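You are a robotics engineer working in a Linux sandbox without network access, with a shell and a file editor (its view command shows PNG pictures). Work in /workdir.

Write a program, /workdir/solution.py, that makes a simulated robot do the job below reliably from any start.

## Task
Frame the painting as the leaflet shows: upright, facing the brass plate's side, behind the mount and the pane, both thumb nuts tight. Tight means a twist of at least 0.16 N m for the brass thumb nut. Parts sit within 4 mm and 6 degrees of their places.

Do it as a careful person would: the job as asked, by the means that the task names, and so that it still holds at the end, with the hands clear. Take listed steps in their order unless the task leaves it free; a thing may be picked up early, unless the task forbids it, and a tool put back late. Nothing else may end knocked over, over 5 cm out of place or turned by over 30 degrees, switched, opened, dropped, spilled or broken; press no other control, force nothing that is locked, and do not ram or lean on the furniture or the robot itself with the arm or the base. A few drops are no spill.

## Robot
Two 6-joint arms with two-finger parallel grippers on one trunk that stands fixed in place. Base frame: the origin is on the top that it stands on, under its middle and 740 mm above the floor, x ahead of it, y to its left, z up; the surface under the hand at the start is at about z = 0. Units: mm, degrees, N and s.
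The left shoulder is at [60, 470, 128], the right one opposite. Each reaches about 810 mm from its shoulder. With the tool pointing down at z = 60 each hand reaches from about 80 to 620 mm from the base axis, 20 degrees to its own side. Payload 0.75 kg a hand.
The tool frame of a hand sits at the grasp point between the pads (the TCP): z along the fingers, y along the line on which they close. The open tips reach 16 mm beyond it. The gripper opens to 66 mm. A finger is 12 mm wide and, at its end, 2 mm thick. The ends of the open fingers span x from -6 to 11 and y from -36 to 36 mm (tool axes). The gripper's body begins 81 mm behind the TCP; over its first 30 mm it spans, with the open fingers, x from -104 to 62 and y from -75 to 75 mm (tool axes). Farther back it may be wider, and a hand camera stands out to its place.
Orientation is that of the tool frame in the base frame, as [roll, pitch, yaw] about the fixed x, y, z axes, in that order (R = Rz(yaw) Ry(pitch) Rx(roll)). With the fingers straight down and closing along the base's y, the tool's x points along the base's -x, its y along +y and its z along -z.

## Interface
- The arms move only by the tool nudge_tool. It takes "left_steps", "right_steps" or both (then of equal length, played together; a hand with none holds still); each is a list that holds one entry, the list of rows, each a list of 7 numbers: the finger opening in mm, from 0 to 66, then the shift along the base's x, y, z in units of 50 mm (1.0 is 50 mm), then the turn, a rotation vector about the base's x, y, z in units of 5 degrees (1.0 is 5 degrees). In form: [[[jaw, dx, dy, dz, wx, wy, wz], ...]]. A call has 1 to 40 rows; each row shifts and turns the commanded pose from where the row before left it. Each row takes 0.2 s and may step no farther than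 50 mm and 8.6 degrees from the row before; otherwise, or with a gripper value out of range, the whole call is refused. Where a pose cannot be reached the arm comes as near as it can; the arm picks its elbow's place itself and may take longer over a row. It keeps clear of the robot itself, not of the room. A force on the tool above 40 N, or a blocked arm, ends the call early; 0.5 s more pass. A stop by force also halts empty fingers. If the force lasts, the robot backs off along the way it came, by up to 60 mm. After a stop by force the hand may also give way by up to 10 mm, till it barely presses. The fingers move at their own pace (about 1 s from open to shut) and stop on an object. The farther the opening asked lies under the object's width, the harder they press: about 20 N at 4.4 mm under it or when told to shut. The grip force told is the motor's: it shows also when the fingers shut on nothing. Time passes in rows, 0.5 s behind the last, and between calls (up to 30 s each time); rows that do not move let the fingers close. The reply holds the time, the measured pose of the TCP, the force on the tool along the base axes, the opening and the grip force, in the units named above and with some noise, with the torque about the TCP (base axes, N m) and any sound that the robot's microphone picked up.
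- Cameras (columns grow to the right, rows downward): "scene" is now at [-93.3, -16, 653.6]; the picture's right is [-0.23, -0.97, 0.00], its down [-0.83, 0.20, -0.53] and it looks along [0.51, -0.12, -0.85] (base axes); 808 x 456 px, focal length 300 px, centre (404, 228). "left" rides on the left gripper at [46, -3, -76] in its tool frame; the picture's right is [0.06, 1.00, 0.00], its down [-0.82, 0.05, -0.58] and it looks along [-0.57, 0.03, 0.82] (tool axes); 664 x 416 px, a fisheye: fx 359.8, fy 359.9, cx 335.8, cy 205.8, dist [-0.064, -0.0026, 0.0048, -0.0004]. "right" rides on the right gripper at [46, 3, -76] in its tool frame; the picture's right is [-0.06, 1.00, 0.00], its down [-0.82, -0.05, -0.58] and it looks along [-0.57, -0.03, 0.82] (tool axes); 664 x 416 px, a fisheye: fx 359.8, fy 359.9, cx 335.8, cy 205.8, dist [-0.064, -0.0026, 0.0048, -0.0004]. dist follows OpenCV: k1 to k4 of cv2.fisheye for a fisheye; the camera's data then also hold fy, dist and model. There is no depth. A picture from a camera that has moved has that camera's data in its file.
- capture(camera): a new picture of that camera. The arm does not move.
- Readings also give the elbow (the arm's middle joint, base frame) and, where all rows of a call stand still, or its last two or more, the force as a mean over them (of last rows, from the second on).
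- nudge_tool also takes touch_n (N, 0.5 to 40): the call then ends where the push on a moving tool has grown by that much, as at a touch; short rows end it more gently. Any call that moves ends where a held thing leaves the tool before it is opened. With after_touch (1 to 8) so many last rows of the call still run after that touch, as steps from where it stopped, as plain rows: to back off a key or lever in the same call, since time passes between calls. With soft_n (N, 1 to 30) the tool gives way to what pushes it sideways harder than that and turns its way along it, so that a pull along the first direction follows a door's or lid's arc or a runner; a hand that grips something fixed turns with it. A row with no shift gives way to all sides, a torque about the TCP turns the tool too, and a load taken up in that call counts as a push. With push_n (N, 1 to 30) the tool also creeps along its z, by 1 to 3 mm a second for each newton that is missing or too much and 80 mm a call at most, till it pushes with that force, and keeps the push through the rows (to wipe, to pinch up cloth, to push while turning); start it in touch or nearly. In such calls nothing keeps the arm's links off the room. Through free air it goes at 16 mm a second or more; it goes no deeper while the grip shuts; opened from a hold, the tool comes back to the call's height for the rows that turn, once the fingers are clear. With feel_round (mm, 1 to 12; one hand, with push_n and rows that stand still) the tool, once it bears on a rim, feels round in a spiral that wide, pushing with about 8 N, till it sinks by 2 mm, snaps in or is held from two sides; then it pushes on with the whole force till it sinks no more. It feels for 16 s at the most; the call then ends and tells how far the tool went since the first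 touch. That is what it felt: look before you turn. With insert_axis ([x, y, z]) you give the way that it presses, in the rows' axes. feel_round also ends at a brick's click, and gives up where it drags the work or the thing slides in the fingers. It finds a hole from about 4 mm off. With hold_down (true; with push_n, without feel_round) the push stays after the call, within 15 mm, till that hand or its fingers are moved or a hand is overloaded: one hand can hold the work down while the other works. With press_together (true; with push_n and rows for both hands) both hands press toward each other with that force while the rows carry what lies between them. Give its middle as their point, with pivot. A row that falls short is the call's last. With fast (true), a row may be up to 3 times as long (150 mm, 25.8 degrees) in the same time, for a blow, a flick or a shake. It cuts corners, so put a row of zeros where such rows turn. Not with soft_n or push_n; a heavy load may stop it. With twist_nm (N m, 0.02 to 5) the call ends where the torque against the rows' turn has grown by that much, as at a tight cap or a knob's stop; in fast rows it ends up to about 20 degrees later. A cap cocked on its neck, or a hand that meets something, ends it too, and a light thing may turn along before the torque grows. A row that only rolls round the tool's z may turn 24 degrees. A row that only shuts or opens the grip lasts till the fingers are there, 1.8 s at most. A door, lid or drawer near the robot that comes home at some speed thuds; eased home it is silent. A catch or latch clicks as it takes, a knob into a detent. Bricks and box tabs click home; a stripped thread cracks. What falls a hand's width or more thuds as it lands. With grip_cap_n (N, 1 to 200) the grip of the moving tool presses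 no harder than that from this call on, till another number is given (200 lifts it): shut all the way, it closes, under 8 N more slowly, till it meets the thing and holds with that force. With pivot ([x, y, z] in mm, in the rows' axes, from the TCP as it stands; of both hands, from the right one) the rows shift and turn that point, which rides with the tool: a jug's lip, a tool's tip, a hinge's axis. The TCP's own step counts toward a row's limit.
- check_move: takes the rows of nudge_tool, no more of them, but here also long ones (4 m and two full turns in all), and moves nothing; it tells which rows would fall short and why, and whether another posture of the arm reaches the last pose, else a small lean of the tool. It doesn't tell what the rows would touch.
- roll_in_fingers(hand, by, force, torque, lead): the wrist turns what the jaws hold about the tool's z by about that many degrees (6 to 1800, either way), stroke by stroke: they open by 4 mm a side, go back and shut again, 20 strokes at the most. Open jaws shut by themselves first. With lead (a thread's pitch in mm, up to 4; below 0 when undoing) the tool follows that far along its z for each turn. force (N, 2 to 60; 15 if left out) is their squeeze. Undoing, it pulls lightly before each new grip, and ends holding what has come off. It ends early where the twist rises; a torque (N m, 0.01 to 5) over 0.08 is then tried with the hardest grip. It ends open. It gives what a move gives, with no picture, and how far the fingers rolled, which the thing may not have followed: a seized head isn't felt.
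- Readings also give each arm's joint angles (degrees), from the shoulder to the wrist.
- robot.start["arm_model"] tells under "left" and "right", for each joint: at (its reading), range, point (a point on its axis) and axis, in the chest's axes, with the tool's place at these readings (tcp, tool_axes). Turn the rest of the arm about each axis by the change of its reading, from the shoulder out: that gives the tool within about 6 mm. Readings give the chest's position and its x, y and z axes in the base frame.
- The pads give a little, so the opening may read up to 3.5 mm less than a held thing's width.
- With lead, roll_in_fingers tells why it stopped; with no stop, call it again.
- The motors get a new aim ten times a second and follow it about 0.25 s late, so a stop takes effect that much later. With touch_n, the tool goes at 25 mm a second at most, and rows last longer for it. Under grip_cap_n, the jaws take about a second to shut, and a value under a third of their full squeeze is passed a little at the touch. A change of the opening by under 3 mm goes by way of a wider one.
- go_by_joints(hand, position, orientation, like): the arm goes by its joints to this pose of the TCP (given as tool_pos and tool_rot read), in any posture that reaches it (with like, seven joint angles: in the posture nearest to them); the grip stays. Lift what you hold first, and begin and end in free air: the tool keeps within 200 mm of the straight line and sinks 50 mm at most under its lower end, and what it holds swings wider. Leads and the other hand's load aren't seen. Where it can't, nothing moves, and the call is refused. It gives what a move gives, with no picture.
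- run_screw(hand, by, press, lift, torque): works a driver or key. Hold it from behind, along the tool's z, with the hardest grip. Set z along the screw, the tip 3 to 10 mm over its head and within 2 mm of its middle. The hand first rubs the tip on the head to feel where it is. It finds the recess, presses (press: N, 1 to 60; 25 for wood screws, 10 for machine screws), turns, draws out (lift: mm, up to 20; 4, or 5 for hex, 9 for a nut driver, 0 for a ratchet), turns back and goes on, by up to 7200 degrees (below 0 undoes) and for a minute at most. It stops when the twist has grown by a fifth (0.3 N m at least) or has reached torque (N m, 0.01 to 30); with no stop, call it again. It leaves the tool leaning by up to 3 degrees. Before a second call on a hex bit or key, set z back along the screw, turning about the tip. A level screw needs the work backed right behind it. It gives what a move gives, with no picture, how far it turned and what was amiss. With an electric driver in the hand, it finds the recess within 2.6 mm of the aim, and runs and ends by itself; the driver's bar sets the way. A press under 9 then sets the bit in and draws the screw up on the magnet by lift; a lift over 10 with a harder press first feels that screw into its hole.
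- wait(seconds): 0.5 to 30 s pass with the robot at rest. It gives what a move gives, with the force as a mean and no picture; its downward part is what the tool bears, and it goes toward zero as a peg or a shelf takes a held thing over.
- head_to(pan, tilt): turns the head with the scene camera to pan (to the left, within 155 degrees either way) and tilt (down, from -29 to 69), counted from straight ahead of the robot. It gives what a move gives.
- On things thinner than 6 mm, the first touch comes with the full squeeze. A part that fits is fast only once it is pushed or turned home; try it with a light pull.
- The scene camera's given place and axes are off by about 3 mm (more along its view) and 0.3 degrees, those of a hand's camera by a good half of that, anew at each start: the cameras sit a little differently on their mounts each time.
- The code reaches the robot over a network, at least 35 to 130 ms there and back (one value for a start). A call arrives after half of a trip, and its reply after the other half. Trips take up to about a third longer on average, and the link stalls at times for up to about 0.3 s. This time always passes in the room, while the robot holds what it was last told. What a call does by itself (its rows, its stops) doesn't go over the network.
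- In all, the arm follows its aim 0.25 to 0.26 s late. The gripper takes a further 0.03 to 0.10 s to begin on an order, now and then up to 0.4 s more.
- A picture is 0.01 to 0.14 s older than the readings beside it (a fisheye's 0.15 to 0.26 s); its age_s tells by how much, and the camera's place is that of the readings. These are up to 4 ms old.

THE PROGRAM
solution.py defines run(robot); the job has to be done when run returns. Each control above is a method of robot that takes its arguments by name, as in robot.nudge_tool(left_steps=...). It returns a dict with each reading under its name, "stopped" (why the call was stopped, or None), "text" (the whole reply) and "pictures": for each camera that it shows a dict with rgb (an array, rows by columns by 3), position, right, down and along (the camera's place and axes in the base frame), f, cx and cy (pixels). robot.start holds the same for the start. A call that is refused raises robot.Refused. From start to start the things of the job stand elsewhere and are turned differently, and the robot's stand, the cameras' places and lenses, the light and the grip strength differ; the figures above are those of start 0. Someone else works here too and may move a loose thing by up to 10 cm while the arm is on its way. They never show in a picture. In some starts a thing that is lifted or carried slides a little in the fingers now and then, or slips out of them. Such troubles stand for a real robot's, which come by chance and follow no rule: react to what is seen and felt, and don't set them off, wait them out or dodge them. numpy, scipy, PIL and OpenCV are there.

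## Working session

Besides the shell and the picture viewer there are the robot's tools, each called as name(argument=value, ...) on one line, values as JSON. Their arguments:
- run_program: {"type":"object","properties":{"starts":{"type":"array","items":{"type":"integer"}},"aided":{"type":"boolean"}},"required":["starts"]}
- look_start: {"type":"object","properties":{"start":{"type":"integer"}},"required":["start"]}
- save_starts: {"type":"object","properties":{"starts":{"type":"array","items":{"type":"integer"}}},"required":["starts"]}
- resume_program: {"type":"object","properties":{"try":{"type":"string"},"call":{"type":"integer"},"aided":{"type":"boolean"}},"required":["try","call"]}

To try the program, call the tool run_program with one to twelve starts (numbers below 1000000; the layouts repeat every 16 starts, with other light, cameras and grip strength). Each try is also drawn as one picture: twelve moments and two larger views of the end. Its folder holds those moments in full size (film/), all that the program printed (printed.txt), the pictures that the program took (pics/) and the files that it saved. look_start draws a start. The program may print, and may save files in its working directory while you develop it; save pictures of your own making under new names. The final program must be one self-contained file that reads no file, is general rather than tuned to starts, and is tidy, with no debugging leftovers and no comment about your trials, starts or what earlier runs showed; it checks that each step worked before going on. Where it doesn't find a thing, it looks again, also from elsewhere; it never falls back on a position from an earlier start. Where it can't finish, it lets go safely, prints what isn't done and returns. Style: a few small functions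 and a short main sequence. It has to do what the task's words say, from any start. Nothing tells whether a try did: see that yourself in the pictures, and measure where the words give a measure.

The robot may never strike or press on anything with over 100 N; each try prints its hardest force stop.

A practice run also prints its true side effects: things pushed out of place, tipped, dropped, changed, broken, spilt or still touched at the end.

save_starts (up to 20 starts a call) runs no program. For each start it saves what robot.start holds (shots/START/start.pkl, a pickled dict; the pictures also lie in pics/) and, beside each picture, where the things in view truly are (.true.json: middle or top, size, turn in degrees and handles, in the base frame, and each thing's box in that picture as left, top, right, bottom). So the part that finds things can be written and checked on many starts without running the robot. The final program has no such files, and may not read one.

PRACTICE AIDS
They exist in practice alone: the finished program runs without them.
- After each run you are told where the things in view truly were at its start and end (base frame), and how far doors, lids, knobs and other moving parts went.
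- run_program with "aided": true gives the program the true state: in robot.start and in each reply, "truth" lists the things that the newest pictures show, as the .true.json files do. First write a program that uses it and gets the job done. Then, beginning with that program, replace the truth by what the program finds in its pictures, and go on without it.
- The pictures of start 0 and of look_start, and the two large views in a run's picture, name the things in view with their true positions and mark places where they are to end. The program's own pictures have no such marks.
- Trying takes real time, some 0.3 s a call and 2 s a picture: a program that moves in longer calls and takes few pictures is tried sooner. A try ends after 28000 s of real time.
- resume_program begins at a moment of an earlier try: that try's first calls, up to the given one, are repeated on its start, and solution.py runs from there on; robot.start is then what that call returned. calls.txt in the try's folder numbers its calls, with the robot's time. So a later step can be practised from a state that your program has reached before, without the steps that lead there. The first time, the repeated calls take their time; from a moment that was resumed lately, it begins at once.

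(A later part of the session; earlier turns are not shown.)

```bash
cd /workdir && ls && ls dev src && cat dev/build.sh && wc -l src/*
```

```text
dev
pics
runs
shots
solution.py
src
start0
dev:
build.sh
cal1.pkl
cal1.py
cal2.py
cal3.py
col.py
dims.py
e1.py
e2.py
ed.py
explib.py
explib2.py
fing.py
harness.py
jl.py
kin.py
lag.py
lag2.py
lag3.py
lag4.py
lag5.py
lag6.py
lag7.py
lag8.py
lag9.py
mont.py
nutfit.py
nz.py
off.py
resume.py
scan.py
show.py
src_013
src_015
t.py
t_bore.py
t_drift.py
t_dry.py
t_fall.py
t_ident.py
t_leaf.py
t_nutfit.py
t_nutfit2.py
t_nutid.py
t_nutside.py
t_p2.py
t_pane.py
t_plan.py
t_sag.py
t_step.py
t_survey.py
t_tint.py
t_x.py
t_y.py
tf.py
tn.sh
tr.sh
vis0.py
x_noise.py
x_notight.py
x_nut.py
x_park.py
x_res.py
x_state.py
x_torque.py

src:
a_shapes.py
b_vision.py
c_robot.py
d_world.py
e_motion.py
f_job.py
#!/bin/bash
# build.sh [extra.py ...]  -> solution.py with harness ; build.sh final -> clean
cd /workdir
if [ "$1" = final ]; then cat src/*.py > solution.py; else cat src/*.py "$@" dev/harness.py > solution.py; fi
cat src/*.py > /tmp/prog.py; grep -q '^def run' /tmp/prog.py || echo 'def run(robot): pass' >> /tmp/prog.py; cat dev/harness.py >> /tmp/prog.py
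python3 -c "import ast;ast.parse(open('/workdir/solution.py').read())" && wc -l solution.py
  416 src/a_shapes.py
  369 src/b_vision.py
  263 src/c_robot.py
  156 src/d_world.py
  237 src/e_motion.py
  420 src/f_job.py
 1861 total
```

```bash
cd /workdir && cat src/f_job.py
```

```text
# ---------------------------------------------------------------- handling a part

SLIDE = (4, 0.1, 4, 0.2, 5, 0.2)  # how a part may slide between the pads, in tool axes
CREEP = (0.25, 0.05, 0.25, 0.15, 0.3, 0.15)
SETTLED = (1, 1, 5, 1, 1, 3)
ON_ROD = (0.3, 0.3, 1, 0.1, 0.1, 0.1)
STANDOFF, BITE = 8.0, 7.0  # a part is lined up so far above its guides, and first let in by so much
SNUG, TIGHT = 0.1, 0.18  # N m


class Seat:
    """A place on a base, the parts that may fill it, and how far above it they enter their guides."""

    def __init__(self, name, parts, base, place, entry, turns=(0,), outward=0.0):
        self.name, self.parts, self.base, self.place, self.entry = name, parts, base, place, entry
        self.turns, self.outward = turns, outward
        self.hover = entry + min(22, entry + 3)
        self.done = False

    def poses(self):
        return [self.base.pose() @ self.place() @ turn("z", angle) for angle in self.turns]

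    def gaps(self, thing):
        """For each of the poses, how far the thing's lower end is beside its place there, and above it."""
        tips = thing.shape.tips
        gaps = [apply(thing.pose(), tips) - apply(pose, tips) for pose in self.poses()]
        return [(norm(gap[:, :2], axis=1).max(), gap[:, 2].max()) for gap in gaps]

    def gap(self, thing):
        return min(self.gaps(thing))

    def holds(self, thing):
        aside, height = self.gap(thing)
        return aside < 3.8 and -6 < height < 2.6 and lean(thing.pose()) < 4

    def has(self, thing):
        return thing.parent is self.base and self.gap(thing)[0] < 30

    def free_parts(self):
        """The part that is at this seat already, or else the loose ones that stand, or else the fallen ones."""
        known = [part for part in self.parts if part.known]
        loose = [part for part in known if part.parent is not self.base]
        return list(filter(self.has, known)) or [part for part in loose if is_upright(part.pose())] or loose


def in_hand(thing, sigma):
    if thing.shape.dome is not None:
        sigma = np.minimum(sigma, (9, 9, 9, 0.2, 0.2, 0.2))
    return spread(thing.pose(), sigma, thing.parent.pose() @ shift(*PAD))


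def tool_for(thing, pose):
    """The tool's pose at which the held thing has the pose."""
    return pose @ inverse(thing.pose()) @ thing.parent.pose()


def tips_of(thing):
    return apply(inverse(thing.parent.pose()) @ thing.pose(), thing.shape.tips)


def is_held(thing):
    return max(thing.grip.width - 4.5, 0.4) < thing.parent.opening() < thing.grip.width + 2


def watch(world, thing, cameras):
    """See how the thing lies in the fingers."""
    if not is_held(thing):
        raise Trouble(f"the fingers do not hold the {thing.name}")
    world.belief.blur(thing.part, in_hand(thing, CREEP))
    if not (world.track(world.look(cameras, thing), thing, in_hand(thing, SLIDE))
            or world.track(world.look({*cameras, world.head}, thing), thing, 9 * in_hand(thing, SLIDE))):
        raise Trouble(f"the {thing.name} is not seen in the fingers")


def inspect(world, arm, thing, closely):
    """See with the hand's camera that the thing is still there, and how exactly it stands."""
    before, views = thing.pose(), world.look([arm, world.head] if thing.parent else [arm], thing)
    if thing.parent:
        seen = world.track(views, thing.parent, spread(thing.parent.pose(), SHOVED))
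        world.track(views, thing, spread(before, IN_GUIDES, before))
    elif closely and thing.shape.bores and is_upright(before):
        seen = world.identify(views[0], thing) or world.search(views[0], thing)
    else:
        seen = world.confirm(views, thing)
    if not seen and not thing.parent:
        thing.forget()
    if not seen or abs(untwist(inverse(before) @ thing.pose())).max() > 25:
        raise Trouble(f"the {thing.name} is not where it was")


def pick(world, arm, thing, grip, rise):
    arm.jaw = 66
    travel(world, arm, thing.pose() @ grip.pose @ shift(z=-BACK_OFF))
    inspect(world, arm, thing, True)
    arm.jaw = grip.opening
    arm.glide(thing.pose() @ grip.pose @ shift(z=-34), 10)
    inspect(world, arm, thing, False)
    arm.glide(thing.pose() @ grip.pose @ shift(z=-1))
    arm.settle(thing.pose() @ grip.pose, [PAD], 1)
    arm.set_jaw(0)
    x, _, z, _, pitch, _ = untwist(inverse(arm.pose()) @ thing.pose() @ grip.pose)
    held = arm.pose() @ twist((x, 0, z, 0, pitch, 0)) @ inverse(grip.pose)
    thing.put(held, (0.8, 0.4, 0.8, 0.7, 1, 0.7), arm, arm.pose() @ shift(*PAD))
    thing.grip = grip
    if is_held(thing):
        arm.glide(shift(z=rise) @ arm.pose())
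    watch(world, thing, [arm, world.head])


def let_go(arm, opening):
    """Open the fingers and draw them back, straight as far as the arm reaches."""
    arm.set_jaw(opening)
    backs = [arm.pose() @ shift(z=-back) for back in (42, 34, 28, 22, 16)]
    arm.glide(next((pose for pose in backs if leeway(arm.solve(pose)) > -3), backs[-1]), 8)


def put_down(world, thing, place):
    arm = thing.parent
    travel(world, arm, tool_for(thing, shift(z=35) @ place))
    watch(world, thing, [arm, world.head])
    arm.glide(tool_for(thing, shift(z=6) @ place))
    arm.settle(tool_for(thing, shift(z=5) @ place), tips_of(thing), 1.5)
    arm.glide(tool_for(thing, shift(z=-1) @ thing.on_table()))
    thing.put(thing.on_table(), (2, 2, 0.3, 0.1, 0.1, 3))
    let_go(arm, thing.grip.opening)


def post_watcher(world, arm, seat):
    """Bring the other hand's camera to where it sees the part enter."""
    other, = [each for each in world.arms if each is not arm]
    target = apply(seat.poses()[0], (0, 0, seat.entry + 10))
    facing = degrees(atan2(*seat.base.pose()[1::-1, 0])) - other.bearing(target)
    stances = [(distance, tilt, 0, facing - other.side * aside)
               for distance in (290, 330, 380) for aside in (35, 50, 20, 65) for tilt in (36, 46)]
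    return [other] if go_and_face(world, other, target, stances) else [world.head]


def line_up(world, thing, mouth, cameras):
    """Hold the thing just above mouth(), and see that it is there."""
    arm = thing.parent

    def aim():
        return arm.pose(arm.swung(arm.solve(tool_for(thing, mouth())), -STANDOFF))

    arm.glide(aim())
    for _ in range(4):
        arm.settle(aim(), tips_of(thing), 1)
        watch(world, thing, cameras)
        if not world.plinth_seen:
            raise Trouble("the plinth is not where it was")
        if arm.miss(aim(), tips_of(thing)) < 1.3:
            return


def enter(world, thing, seat, above, cameras):
    """Let the held thing's lower end into its guides; lift it and aim again where it lands on them."""
    arm = thing.parent
    for _ in range(5):
        line_up(world, thing, partial(above, seat.entry), cameras)
        for _ in range(3):
            if seat.gap(thing)[1] > seat.entry - 3.2:
                arm.drive([arm.swung(arm.joints(), seat.gap(thing)[1] - seat.entry + BITE)], 3)
        watch(world, thing, cameras)
        aside, height = seat.gap(thing)
        if aside < 4 and height < seat.entry - 2.6:
            return
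        arm.drive([arm.swung(arm.joints(), -14)], 5)
        watch(world, thing, cameras)
    raise Trouble(f"the {thing.name} does not enter")


def lower(world, thing, seat, above, cameras):
    """Slide the thing down its guides, as far as the fingers have room."""
    behind = thing in world.sheets[1:] and seat.base is world.plinth
    for height in np.linspace(seat.entry - BITE, 11 if behind else 1, 2 + int(seat.entry / 36))[1:]:
        thing.parent.glide(tool_for(thing, above(height) @ shift(seat.outward)))
        watch(world, thing, cameras)
        if seat.gap(thing)[1] > height + 7:
            raise Trouble(f"the {thing.name} sticks in its guides")


def insert(world, thing, seat, number):
    arm = thing.parent

    def above(height):
        return shift(z=height) @ seat.poses()[number]

    travel(world, arm, tool_for(thing, above(seat.hover)))
    cameras = post_watcher(world, arm, seat) + [arm]
    watch(world, thing, cameras)
    enter(world, thing, seat, above, cameras)
    if thing in world.nuts:
        tighten(world, arm, thing, seat, cameras)
    else:
        lower(world, thing, seat, above, cameras[:1])
        thing.put(above(0) @ shift(seat.outward / 2), IN_GUIDES, seat.base)
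    leave(world, arm, thing, seat, cameras)


def is_seen(world, thing, cameras):
    return world.track(world.look(cameras, thing), thing, spread(thing.pose(), SETTLED))


def leave(world, arm, thing, seat, cameras):
    """Let go of the thing and see whether it sits in its seat."""
    let_go(arm, 7 if thing in world.sheets else thing.grip.opening)
    seat.done = is_seen(world, thing, cameras) and seat.holds(thing)


def look_again(world, thing, seat):
    """See from both sides whether a part sits in its seat after all, and forget it if it is not there."""
    seen = False
    for arm, other in (world.arms, world.arms[::-1]):
        seen |= is_seen(world, thing, post_watcher(world, arm, seat) + [world.head])
        tuck(world, other)
    seat.done = seen and seat.holds(thing) and thing not in world.nuts
    if not seen:
        thing.forget()


def over_nut(arm, nut, height):
    """The tool upright on the nut's axis, with the pads so far above its middle."""
    pose = level(arm.pose()) @ turn("x", 180)
    pose[:3, 3] = apply(nut.pose(), (0, 0, NUT_HEIGHT / 2 + PAD[2] + height))
    return pose


def grip_nut_afresh(world, arm, nut, cameras):
    """Open, lift the fingers off the rail, wind the wrist back and shut on the nut again."""
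    arm.send(arm.rows_to(arm.at_ease(), 10))
    arm.set_jaw(44)
    arm.glide(over_nut(arm, nut, 9))
    arm.regain_step()
    arm.roll(-150 - arm.command[5], 23)
    world.belief.blur(world.plinth.part, spread(world.plinth.pose(), NUDGED) / 16)
    world.belief.blur(nut.part, np.diag([0, 0, 0.5, 0, 0, 0]))
    views = world.look(cameras, nut)
    if not (world.plinth_seen and world.track(views, nut, spread(nut.pose(), (1, 1, 2, 0, 0, 0)))):
        if world.plinth_seen and not has_its_colours(views[-1], nut):
            nut.forget()
        raise Trouble("the thumb nut is not seen on its rod")
    arm.settle(over_nut(arm, nut, 0.5), [PAD * (0, 0, 1)], 0.75)
    arm.set_jaw(0)


def tighten(world, arm, nut, seat, cameras):
    """Run the nut down in long strokes; once it bears on the rail, turn it slowly up to the torque, twice."""
    nut.put(shift(z=max(seat.gap(nut)[1], 0)) @ seat.poses()[0], ON_ROD, seat.base)
    home, stops = nut.pose()[:2, 3], 0
    for _ in range(20):
        grip_nut_afresh(world, arm, nut, cameras)
        if stops and seat.holds(nut):
            stopped = arm.roll(56, 1.5, twist_nm=TIGHT)
        else:
            keep_in_place = np.clip(home - nut.pose()[:2, 3], -3, 3)
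            stopped = arm.roll(146 - arm.command[5], 8, (*keep_in_place, -0.8), twist_nm=SNUG)
        stops = stops + 1 if stopped and seat.holds(nut) else 0
        if stops == 3:
            arm.roll(8, 1.5)  # a stop takes the wrist back a little
            return
    raise Trouble("the thumb nut does not get tight")


def go_on_with_nut(world, nut, seat):
    """Tighten a nut that is on its rod already."""
    for _, arm, grip, number in Planner(world, nut).options_at(seat)[:1]:
        arm.jaw = grip.opening
        travel(world, arm, shift(z=seat.entry + 24) @ seat.poses()[number] @ grip.pose)
        cameras = post_watcher(world, arm, seat) + [arm]
        tighten(world, arm, nut, seat, cameras)
        leave(world, arm, nut, seat, cameras)


def carry(world, seat):
    """Take a part and bring it to the seat, or to a place on the table from where it can be brought there."""
    plans = [(*Planner(world, part).choose(seat), part) for part in seat.free_parts()]
    cost, arm, grip, where, thing = min(plans, key=first_item)
    if cost == np.inf:
        raise Trouble(f"no arm can bring the {thing.name} to its place")
    grip.cost += 1  # this stays if the grip leads to trouble
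    pick(world, arm, thing, grip, way_out(thing, seat))
    if np.ndim(where):
        put_down(world, thing, where)
    else:
        insert(world, thing, seat, where)
    grip.cost -= 1


def way_out(thing, seat):
    """How far the thing has to rise to come free."""
    aside, height = seat.gap(thing)
    return max(seat.hover - height, 0) if aside < 30 else 35


def set_aside(world, thing):
    """Put a held sheet back into its slot, and anything else on a free place on the table."""
    if thing in world.sheets:
        return insert(world, thing, Seat("slot", [thing], world.block, lambda: world.slots[thing], 30 - SLOT_FLOOR), 0)
    planner, grip = Planner(world, thing), copy(thing.grip)
    planner.ways, grip.pose = [(thing.parent, grip)], tool_for(thing, np.eye(4))
    for rest in thing.shape.rests:
        places = planner.free_places(rest)
        for *_, number in planner.options(places):
            return put_down(world, thing, places[number])
    raise Trouble("the table has no free place")


def lose(world, thing, seat):
    """The thing has left the fingers: expect it in the guides below it, if there are any."""
    gaps = seat.gaps(thing)
    if min(gaps)[0] < 5:
        thing.put(seat.poses()[gaps.index(min(gaps))], IN_GUIDES, seat.base)
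    elif thing in world.sheets:
        thing.put(world.block.pose() @ world.slots[thing], IN_GUIDES, world.block)
    else:
        thing.forget()


def free_hands(world, seat):
    """After a mishap: set aside what is still held, and let go of all else."""
    for arm, thing in product(world.arms, world.things):
        if thing.parent is arm and is_held(thing):
            arm.glide(shift(z=way_out(thing, seat)) @ arm.pose())
            tuck(world, world.arms[arm is world.arms[0]])
            watch(world, thing, [arm, world.head])
            set_aside(world, thing)
        elif thing.parent is arm:
            lose(world, thing, seat)
    for arm in world.arms:
        if arm.jaw == 0:
            let_go(arm, arm.opening() + 12)


def fill(world, seat):
    """One go at getting a part into the seat. Tells whether it sits there."""
    free_hands(world, seat)
    if not look_around(world, lambda: world.plinth.known and seat.free_parts()):
        raise Missing("the part is not to be found")
    for part in seat.free_parts():
        if seat.has(part):
            look_again(world, part, seat)
        elif not is_upright(part.pose()) or part.strayed and part in world.nuts:
            look_at_fallen(world, part)
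    for part in seat.free_parts()[:1]:
        if part in world.nuts and seat.has(part):
            go_on_with_nut(world, part, seat)
        elif not seat.done:
            carry(world, seat)
    return seat.done


# ---------------------------------------------------------------- the job

def between_sides(world, groove):
    """The place on the plinth of a sheet that runs in the same groove of both sides, as they stand."""
    back = inverse(world.plinth.pose())
    places = sorted((back @ side.pose() for side in world.sides), key=lambda place: place[1, 3])
    right, left = [apply(place, (-8.5, s * groove * GROOVE_PITCH, SIDE_HEIGHT)) for place, s in zip(places, (1, -1))]
    x, y, _ = left - right
    return shift(*(left + right)[:2] / 2, BED) @ turn("z", degrees(atan2(-x, y)))


def seats(world):
    """The leaflet's steps, in its order."""
    def fixed(y, z, yaw=0):
        return lambda: shift(0, y, z) @ turn("z", yaw)

    plinth, ends, top = world.plinth, (("right", -1), ("left", 1)), BED + SIDE_HEIGHT
    roof = top - LIP + RAIL_HEIGHT
    return ([Seat(f"{name} side", world.sides, plinth, fixed(s * ROD_Y, BED, s * 90), ROD_TOP - BED, outward=1.2)
             for name, s in ends]
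            + [Seat(sheet.name, [sheet], plinth, partial(between_sides, world, groove), SIDE_HEIGHT)
               for sheet, groove in zip(world.sheets, (1, 0, -1))]
            + [Seat("top rail", [world.rail], plinth, fixed(0, top - LIP), ROD_TOP - top, (0, 180))]
            + [Seat(f"{name} thumb nut", world.nuts, plinth, fixed(s * ROD_Y, roof), ROD_TOP - roof, range(0, 360, 60))
               for name, s in ends])


def get_ready(world):
    if not world.plinth.known:
        clear_view(world)
    if not look_around(world, lambda: world.plinth.known):
        raise Missing("the plinth is not to be found")
    for arm in world.arms:
        calibrate(world, arm)
        tuck(world, arm)
    return True


def stand_clear(world, seat):
    free_hands(world, seat)
    for arm in world.arms:
        tuck(world, arm)
    return True


def persist(tries, name, step, *arguments):
    """Repeat the step till it tells that it is done."""
    for _ in range(tries):
        try:
            if step(*arguments):
                return True
        except Trouble as trouble:
            print(f"{name}: {trouble}")
            if isinstance(trouble, Missing):
                break
    return False


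def run(robot):
    world = World(robot)
    steps = seats(world)
    seat = steps[0]
    if persist(3, "getting ready", get_ready, world):
        for seat in steps:
            if not persist(12, seat.name, fill, world, seat):
                break
    persist(3, "standing clear", stand_clear, world, seat)
    undone = [seat.name for seat in steps if not seat.done]
    print(f"Not done: {', '.join(undone)}." if undone else "The painting is framed.")
```

```bash
cd /workdir && cat src/c_robot.py src/d_world.py
```

```text
# ---------------------------------------------------------------- the robot

UPPER_ARM, FOREARM, HAND = np.array([59.55, 0, 300]), 300.0, 199.75
JOINT_LOW, JOINT_HIGH = np.array([-150, -95, 19, -110, 15, -167]), np.array([150, 64, 168, 110, 120, 167])
ARM_FOOT = [((-x, -y, -128), (x, y, top)) for x, y, top in ((105, 50, -108), (50, 105, -108), (78, 78, -108), (55, 55, 20))]
HAND_BODY = [((-40, -75, -115), (33, 75, -81)), ((-104, -25, -135), (-35, 25, -81)),
             ((33, -13, -100), (62, 13, -70)), ((-35, -35, -230), (35, 35, -115))]
TRUNK = [((-55, -55, 0), (55, 55, 15)), ((-70, -35, 15), (35, 35, 130)), ((-130, -40, 130), (0, 40, 400))]


def links(q):
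    """The poses of the upper arm, the forearm and the tool, seen from the shoulder."""
    upper = turn("z", q[0]) @ turn("y", q[1])
    fore = upper @ shift(*UPPER_ARM) @ turn("y", q[2] - 90)
    wrist = fore @ shift(FOREARM) @ turn("x", q[3]) @ turn("y", q[4]) @ turn("x", q[5])
    return upper, fore, wrist @ turn("y", 90) @ shift(z=HAND)


def joints_for(tool):
    """The joint angles for a tool pose seen from the shoulder; beyond its reach the arm is straight."""
    x, y, z = apply(tool, (0, 0, -HAND))
    out, length = hypot(x, y), norm(UPPER_ARM)
    span = hypot(out, z)
    rise = atan2(z, out) + acos(np.clip((length ** 2 + span ** 2 - FOREARM ** 2) / (2 * length * span), -1, 1))
    waist, shoulder = degrees(atan2(y, x)), degrees(atan2(UPPER_ARM[2], UPPER_ARM[0]) - rise)
    pitch = -degrees(atan2(z - length * sin(rise), out - length * cos(rise)))
    W = turn("y", -pitch) @ turn("z", -waist) @ tool @ turn("y", -90)
    wrist = atan2(W[1, 0], -W[2, 0]), acos(np.clip(W[0, 0], -1, 1)), atan2(W[0, 1], W[0, 2])
    return np.array([waist, shoulder, pitch - shoulder + 90, *np.degrees(wrist)])


def leeway(q):
    """How far the joints are from their limits."""
    return min((q - JOINT_LOW).min(), (JOINT_HIGH - q).min())


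def hand_boxes(opening):
    finger = [(-4, 11, 0, 7, 6, 16.5), (-10, 14, 0, 13, -8, 6), (-15, 17, 2, 19, -22, -8),
              (-25, 22, 3, 42, -50, -22), (-35, 15, 5, 42, -81, -50)]
    boxes = [((x0, s * (opening / 2 + y0), z0), (x1, s * (opening / 2 + y1), z1))
             for x0, x1, y0, y1, z0, z1 in finger for s in (1, -1)]
    return boxes + HAND_BODY


class Link:
    """The robot and its latest readings."""

    def __init__(self, robot):
        self.robot, self.reading = robot, robot.start

    def call(self, control, **arguments):
        try:
            reply = getattr(self.robot, control)(**arguments)
        except self.robot.Refused as refusal:
            raise Trouble(f"{control} was refused: {refusal}") from refusal
        if "left_tool_pos" in reply:
            self.reading = reply
        return reply

    def picture(self, camera):
        return self.call("capture", camera=camera)["pictures"][camera]


class Head:
    """The scene camera."""

    def __init__(self, link, belief):
        self.link, self.belief = link, belief
        self.part = belief.add([3, 3, 6, 0.3, 0.3, 0.3])
        self.given = np.eye(4)

    def eye(self):
        return self.given @ twist(self.belief.mean[self.part])

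    def eye_parts(self):
        return self.part

    def view(self):
        picture = self.link.picture("scene")
        u, _, v = np.linalg.svd(np.transpose([picture[axis] for axis in ("right", "down", "along")]))
        self.given[:3] = np.c_[u @ v, picture["position"]]
        return View(picture, self)


class Arm:
    """An arm with its hand camera. Poses are true ones: the readings with their errors taken out."""

    def __init__(self, name, link, belief):
        self.name, self.link, self.belief = name, link, belief
        self.side = 1 if name == "left" else -1
        self.shoulder = shift(60, 470 * self.side, 128)
        self.camera = (shift(46.5, -2.75 * self.side, -76) @ turn("z", -90 - 3.45 * self.side)
                       @ turn("x", 35.1) @ turn("z", 180))
        self.offsets = belief.add([2, 1, 1, 4, 2, 4])
        self.sag = belief.add([0.4, 0.4])
        self.play = belief.add(np.zeros(6))
        self.foot = belief.add([3, 3, 3, 0.5, 0.5, 0.5])
        self.mount = belief.add([1.2, 1.2, 2.5, 0.3, 0.3, 0.3])
        belief.update(self.pose, self.parts(), self.pose(), np.eye(6)[:3] / 8)
        self.command, self.jaw, self.in_step = self.at_ease(), self.opening(), False

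    def opening(self):
        return self.link.reading[self.name + "_gripper_width"]

    def joints(self):
        roll, pitch, yaw = self.link.reading[self.name + "_tool_rot"]
        place = self.link.reading[self.name + "_tool_pos"] - self.shoulder[:3, 3]
        return joints_for(shift(*place) @ turn("z", yaw) @ turn("y", pitch) @ turn("x", roll))

    @staticmethod
    def load(q):
        """The weight on the shoulder and on the elbow, as shares of their usual ones."""
        forearm = sin(radians(q[1] + q[2]))
        return np.array([0.95 * sin(radians(q[1] + 11)) + 0.68 * forearm, forearm])

    def errors(self, q):
        mean = self.belief.mean
        return mean[self.offsets] + mean[self.play] + np.r_[0, mean[self.sag] * self.load(q), 0, 0, 0]

    def root(self):
        return self.shoulder @ twist(self.belief.mean[self.foot])

    def frames(self, q=None):
        q = self.joints() if q is None else q
        return self.root() @ np.array(links(q + self.errors(q)))

    def pose(self, q=None):
        return self.frames(q)[2]

    def parts(self):
        return np.r_[self.offsets, self.sag, self.play, self.foot]

    def eye(self):
        return self.pose() @ self.lens()

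    def lens(self):
        return self.camera @ twist(self.belief.mean[self.mount])

    def eye_parts(self):
        return np.r_[self.parts(), self.mount]

    def solve(self, pose):
        """The joint readings at which the tool has the pose."""
        q = joints_for(inverse(self.root()) @ pose)
        return q - self.errors(q - self.errors(q))

    def bulk(self, q=None, opening=None):
        upper, fore, tool = self.frames(q)
        return [(upper, [((-35, -40, 30), (35, 40, 330)), ((0, -40, 265), (90, 40, 335))]),
                (fore, [((0, -35, -30), (FOREARM, 35, 30))]),
                (tool, hand_boxes(self.opening() if opening is None else opening))]

    def view(self):
        view = View(self.link.picture(self.name), self)
        for side in (1, -1):
            view.cover(apply(inverse(self.lens()), finger_outline(self.opening(), side)))
        return view

    def bearing(self, point):
        return degrees(atan2(*(point - self.shoulder[:3, 3])[1::-1]))

    def viewpoint(self, target, distance, tilt, roll, swing=0):
        """A tool pose from which the hand's camera sees the target between the fingers."""
        attitude = turn("z", self.bearing(target) + swing) @ turn("y", -tilt) @ DOWN @ turn("z", roll)
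        return shift(*target) @ attitude @ shift(*-self.camera[:3, 3] - distance * turn("y", -25)[:3, 2])

    def lag(self, q, direction):
        """How far weight and friction leave each joint from its command after a turn in the direction."""
        shoulder, elbow = self.load(q)
        friction = np.array([0.1, 0.1 + 0.85 * max(shoulder, 0.2), 0.4, 0.09, 0.12, 0.1])
        return np.array([0, 1.15 * shoulder, 0.5 * elbow, 0, 0, 0]) - direction * friction

    def at_ease(self):
        """The command under which the arm stays where it is and presses on nothing."""
        return self.joints() - self.lag(self.joints(), 0)

    def rows_to(self, command, stride):
        """Rows that carry the command on along a straight line in joint space."""
        rough = [links(q)[2] for q in np.linspace(self.command, command, 9)]
        steps = np.array([untwist(inverse(a) @ b) for a, b in zip(rough, rough[1:])])
        count = 1 + int(8 * max(norm(steps[:, :3], axis=1).max() / stride, norm(steps[:, 3:], axis=1).max() / 7.5))
        poses = [links(q)[2] for q in np.linspace(self.command, command, count + 1)]
        self.command = command
        return [np.r_[self.jaw, (b - a)[:3, 3] / 50, untwist(b @ inverse(a))[3:] / 5].tolist()
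                for a, b in zip(poses, poses[1:])]

    def send(self, rows, **stops):
        """Play the rows and come to rest. Tells whether a stop on torque ended them."""
        rows = rows + [[float(self.jaw), 0, 0, 0, 0, 0, 0]] * 2
        for first in range(0, len(rows), 40):
            steps = {self.name + "_steps": [rows[first:first + 40]]}
            stopped = self.link.call("nudge_tool", **steps, **stops)["stopped"]
            if stopped:
                self.command, self.in_step = self.at_ease(), False
                if stops and "torque" in stopped:
                    return True
                raise Trouble(f"the {self.name} arm was {stopped}")
        return False

    def regain_step(self):
        """A stop or a pose out of reach changes the command; in free air, tell it to the robot outright again."""
        if self.in_step and abs(self.joints() - self.command)[[0, 3, 4]].max() < 1.5:
            return
        tool = self.shoulder @ links(self.command)[2]
        with suppress(Trouble):  # refused here, it is done at the next chance
            self.link.call("go_by_joints", hand=self.name, position=tool[:3, 3].tolist(),
                           orientation=Rotation.from_matrix(tool[:3, :3]).as_euler("xyz", degrees=True).tolist(),
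                           like=list(self.link.reading[self.name + "_joint angles"]))
            self.in_step = True

    def drive(self, way, stride=30):
        """Go through the joint angles, leading each joint by its lag."""
        rows, last = [], self.joints()
        for q in way:
            moving = abs(q - last) > 0.04
            rows += self.rows_to(np.where(moving, q - self.lag(q, np.sign(q - last)), self.command), stride)
            last = np.where(moving, q, last)
        self.belief.reset(self.play, np.full(6, 0.05))
        self.send(rows)

    def glide(self, pose, stride=6):
        """Go to the pose along a straight line."""
        start = self.pose()
        step = untwist(inverse(start) @ pose)
        count = 1 + int(max(norm(step[:3]) / stride, norm(step[3:]) / 5))
        way = [self.solve(start @ twist(step * k / count)) for k in range(count + 1)]
        if min(map(leeway, way)) < min(-4.5, leeway(way[0])) or abs(np.diff(way, axis=0)).max() > 20:
            raise Trouble(f"the {self.name} arm does not reach")
        self.drive(way[1:], 3 * stride)

    def swung(self, q, drop):
        """The joints with the tool lowered by the shoulder alone, which hardly moves it sideways."""
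        return q + (0, degrees(drop / norm(links(q)[2][:2, 3])), 0, 0, 0, 0)

    def miss(self, pose, points):
        """How far points of the tool are from their places at the pose; height counts little."""
        tool = self.pose()
        gaps = (apply(tool, points) - apply(pose, points)) * (1, 1, 0.35)
        return hypot(norm(gaps, axis=1).max(), 0.4 * norm(untwist(inverse(pose) @ tool)[3:]))

    def settle(self, pose, points, tolerance):
        """In free air, aim at the pose till the tool is there. What it misses by shows the command's drift."""
        goal = self.solve(pose)
        for tries in range(10):
            if self.miss(pose, points) < tolerance * max(1, 0.5 + tries / 8):
                return
            start = self.joints()
            wanted = abs(goal - start) > (0.04, 0.2, 0.25, 0.04, 0.04, 0.04)
            self.drive([np.where(wanted, goal, start)], 10)
            self.command = self.command + wanted * np.clip(self.joints() - goal, -0.6, 0.6) / (3.5 + tries / 2)

    def roll(self, angle, pace, slide=(0, 0, 0), **stops):
        """Turn the tool about its own axis, by the pace a row. Tells whether a stop on torque ended it."""
        count, tool = int(abs(angle) / pace) + 1, links(self.command)[2]
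        self.command = joints_for(shift(*slide) @ tool @ turn("z", angle))
        row = np.r_[self.jaw, np.divide(slide, 50 * count), tool[:3, 2] * angle / (5 * count)]
        return self.send([row.tolist()] * count, **stops)

    def set_jaw(self, opening):
        self.jaw = opening
        self.send([[float(opening), 0, 0, 0, 0, 0, 0]])


# ---------------------------------------------------------------- the workplace
# Doubts are given as sigmas of a shift along and a turn about x, y and z.

JUST_FOUND = (20, 20, 0.3, 0.1, 0.1, 15)
SHOVED = (10, 10, 0, 0, 0, 12)
NUDGED = (2, 2, 0, 0, 0, 1)
IN_GUIDES = (0.7, 1.2, 0.3, 0.3, 0.7, 1.2)
GOOD_FIT = 0.4


class World:
    """The robot and the things, and all ways to look at them."""

    def __init__(self, robot):
        self.link, self.belief = Link(robot), Belief()
        self.head = Head(self.link, self.belief)
        self.arms = [Arm(name, self.link, self.belief) for name in ("left", "right")]
        self.things, self.plinth_seen = [], False
        self.plinth = self.add("plinth", plinth_shape())
        self.leaflet = self.add("leaflet", leaflet_shape())
        self.block = self.add("block", block_shape())
        self.sheets = [self.add(kind, sheet_shape(kind)) for kind in ("painting", "mount", "pane")]
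        self.rail = self.add("top rail", rail_shape())
        self.sides = [self.add("side", side_shape()) for _ in range(2)]
        self.nuts = [self.add("thumb nut", nut_shape()) for _ in range(2)]
        self.slots = {sheet: shift(slot * SLOT_PITCH, 0, SLOT_FLOOR) for sheet, slot in zip(self.sheets, (-1, 1, 0))}
        for sheet in self.sheets:
            sheet.parent, sheet.place = self.block, self.slots[sheet]
            self.belief.reset(sheet.part, IN_GUIDES)

    def add(self, name, shape):
        self.things.append(Thing(name, shape, self.belief))
        return self.things[-1]

    def known(self, without=()):
        return [thing for thing in self.things if thing.known and thing not in without]

    def body(self, without=None):
        """The robot's own boxes."""
        fixed = [(np.eye(4), TRUNK)] + [(arm.shoulder, ARM_FOOT) for arm in self.arms]
        return fixed + [group for arm in self.arms if arm is not without for group in arm.bulk()]

    def screens(self, view, without):
        return Boxes([(thing.pose(), thing.shape.boxes) for thing in self.known(without)] + self.body(view.camera))

    @staticmethod
    def in_view(view, thing):
        return lambda: inverse(view.camera.eye()) @ thing.pose(), np.r_[view.camera.eye_parts(), thing.parts()]

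    def fit(self, view, thing):
        """Fit the thing in the view, as near to where it is believed as the belief demands."""
        pose, parts = self.in_view(view, thing)
        doubt = self.belief.doubt(pose, parts) + np.diag([0.1] * 3 + [0.02] * 3)
        return Fit(view, thing.shape, pose(), doubt, self.screens(view, [thing])).solve()

    def accept(self, view, thing, fit):
        self.belief.update(*self.in_view(view, thing), fit.pose, fit.rows, fit.misses)

    def observe(self, view, thing):
        """Correct the belief by the thing if the view shows it, and tell how well it fits."""
        fit = self.fit(view, thing)
        if fit.quality > GOOD_FIT:
            self.accept(view, thing, fit)
        return fit.quality

    def track(self, views, thing, slack):
        """Tell whether the views show the thing. It has moved, within the slack, if that fits them clearly better."""
        edge_on = [view for view in views if thing in self.sheets and thing.parent is view.camera]
        telling = [view for view in views if view not in edge_on]
        before, outcomes = (self.belief.mean, self.belief.cov), []
        for first, moved in [(0, False)] + [(k, True) for k in range(len(telling))]:
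            self.belief.mean, self.belief.cov = map(np.copy, before)
            self.belief.blur(thing.part, slack * moved)
            fits = [self.observe(view, thing) for view in telling[first:] + telling[:first] + edge_on]
            score = np.maximum(np.subtract(fits, 0.04 * moved), GOOD_FIT).sum() - 0.01 * moved
            outcomes.append((score, max(fits[:len(telling)], default=0), self.belief.mean, self.belief.cov))
        _, best, self.belief.mean, self.belief.cov = max(outcomes, key=first_item)
        return best > GOOD_FIT

    def look(self, cameras, without=None):
        """Take a picture with each camera, and correct the belief by the frame and the parts that stand about."""
        views = [camera.view() for camera in cameras]
        self.plinth_seen = self.track(views, self.plinth, spread(self.plinth.pose(), NUDGED))
        for view, thing in product(views, self.known([without, self.plinth, self.leaflet, self.block] + self.nuts)):
            self.observe(view, thing)
        return views

    def confirm(self, views, thing):
        """Tell whether the views show the thing's edges, and the first its colours, about where it is believed."""
        return self.track(views, thing, spread(thing.pose(), SHOVED)) and has_its_colours(views[0], thing)

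    def search(self, view, thing, guesses=None, votes=None):
        """Look for the thing at the guesses, or else all over the table. One that was seen before may have fallen.

        The votes gather, from view to view, what speaks for each of the guesses.
        """
        riders = [other for other in self.things if other.parent is thing]
        shape = thing.shape
        if thing is self.block:
            shape = joined([(np.eye(4), shape)] + [(rider.place, rider.shape) for rider in riders])
        taken = [(other.pose(), other.shape.hull) for other in self.known([thing] + riders)]
        ground = view.free if thing is self.leaflet else bare_table(view, Boxes(taken + self.body(view.camera)))
        screens, eye = self.screens(view, [thing] + riders), view.camera.eye()
        rests = shape.rests[:1] if thing.last_foot is None else shape.rests
        guesses = guesses or [guess for rest in rests for guess in colour_guesses(view, shape, rest, ground, 14)]
        votes, found = Counter() if votes is None else votes, []
        for number, guess in enumerate(guesses):
            doubt = spread(guess, (5, 5, 0.5, 0.1, 0.1, 6))
            doubt += self.belief.doubt(lambda: inverse(view.camera.eye()) @ guess, view.camera.eye_parts())
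            fit = Fit(view, shape, inverse(eye) @ guess, doubt, screens).solve(400)
            pose = eye @ fit.pose
            score = fit.quality + (colour_score(view, shape, pose, ground)[0] + bore_score(view, shape, pose)) / 2
            votes[number] += score
            if fit.quality > 0.25 and score > 0.6 + oddness(thing, pose):
                found.append((votes[number] - oddness(thing, pose), fit))
        _, best = max(found, key=first_item, default=(0, None))
        if best:
            thing.put(np.matmul(*shape.resting(eye @ best.pose)), JUST_FOUND)
            self.accept(view, thing, best)
        return best

    def identify(self, view, thing, votes=None):
        """From close by, make out which way a side faces or which way up a nut lies."""
        spot, rest = thing.shape.resting(thing.pose())
        if votes is not None:  # the same headings in all views, counted from the arm's own
            spot = shift(*spot[:3, 3]) @ turn("z", view.camera.bearing(spot[:3, 3]))
        rests = thing.shape.rests if thing in self.nuts else [rest]
        guesses = [spot @ turn("z", yaw) @ rest for rest in rests for yaw in thing.shape.headings(rest, 15)]
        return self.search(view, thing, guesses, votes)

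    def survey(self, camera):
        """Forget the loose things that the camera should see and does not, then search for all that are missing."""
        view = camera.view()
        bases = [sheet.parent for sheet in self.sheets]
        loose = [thing for thing in self.things
                 if thing in bases or thing.shape.tints and thing.parent is None and thing not in self.sheets]
        for thing in loose:
            if thing.known and self.fit(view, thing).share > 0.6 and not self.confirm([view], thing):
                thing.forget()
        for thing in loose:
            if not thing.known:
                self.search(view, thing)


def has_its_colours(view, thing):
    return not thing.shape.tints or colour_score(view, thing.shape, thing.pose(), view.free)[0] > -0.3


def oddness(thing, pose):
    """How much speaks against a pose: things mostly stand, and one that topples keeps its foot where it was."""
    if is_upright(pose):
        return 0.0
    middle = apply(pose, thing.shape.middle())
    return 0.1 + 0.002 * (norm(pose[:2, 3] - thing.last_foot) - norm(middle[:2] - thing.last_foot))
```

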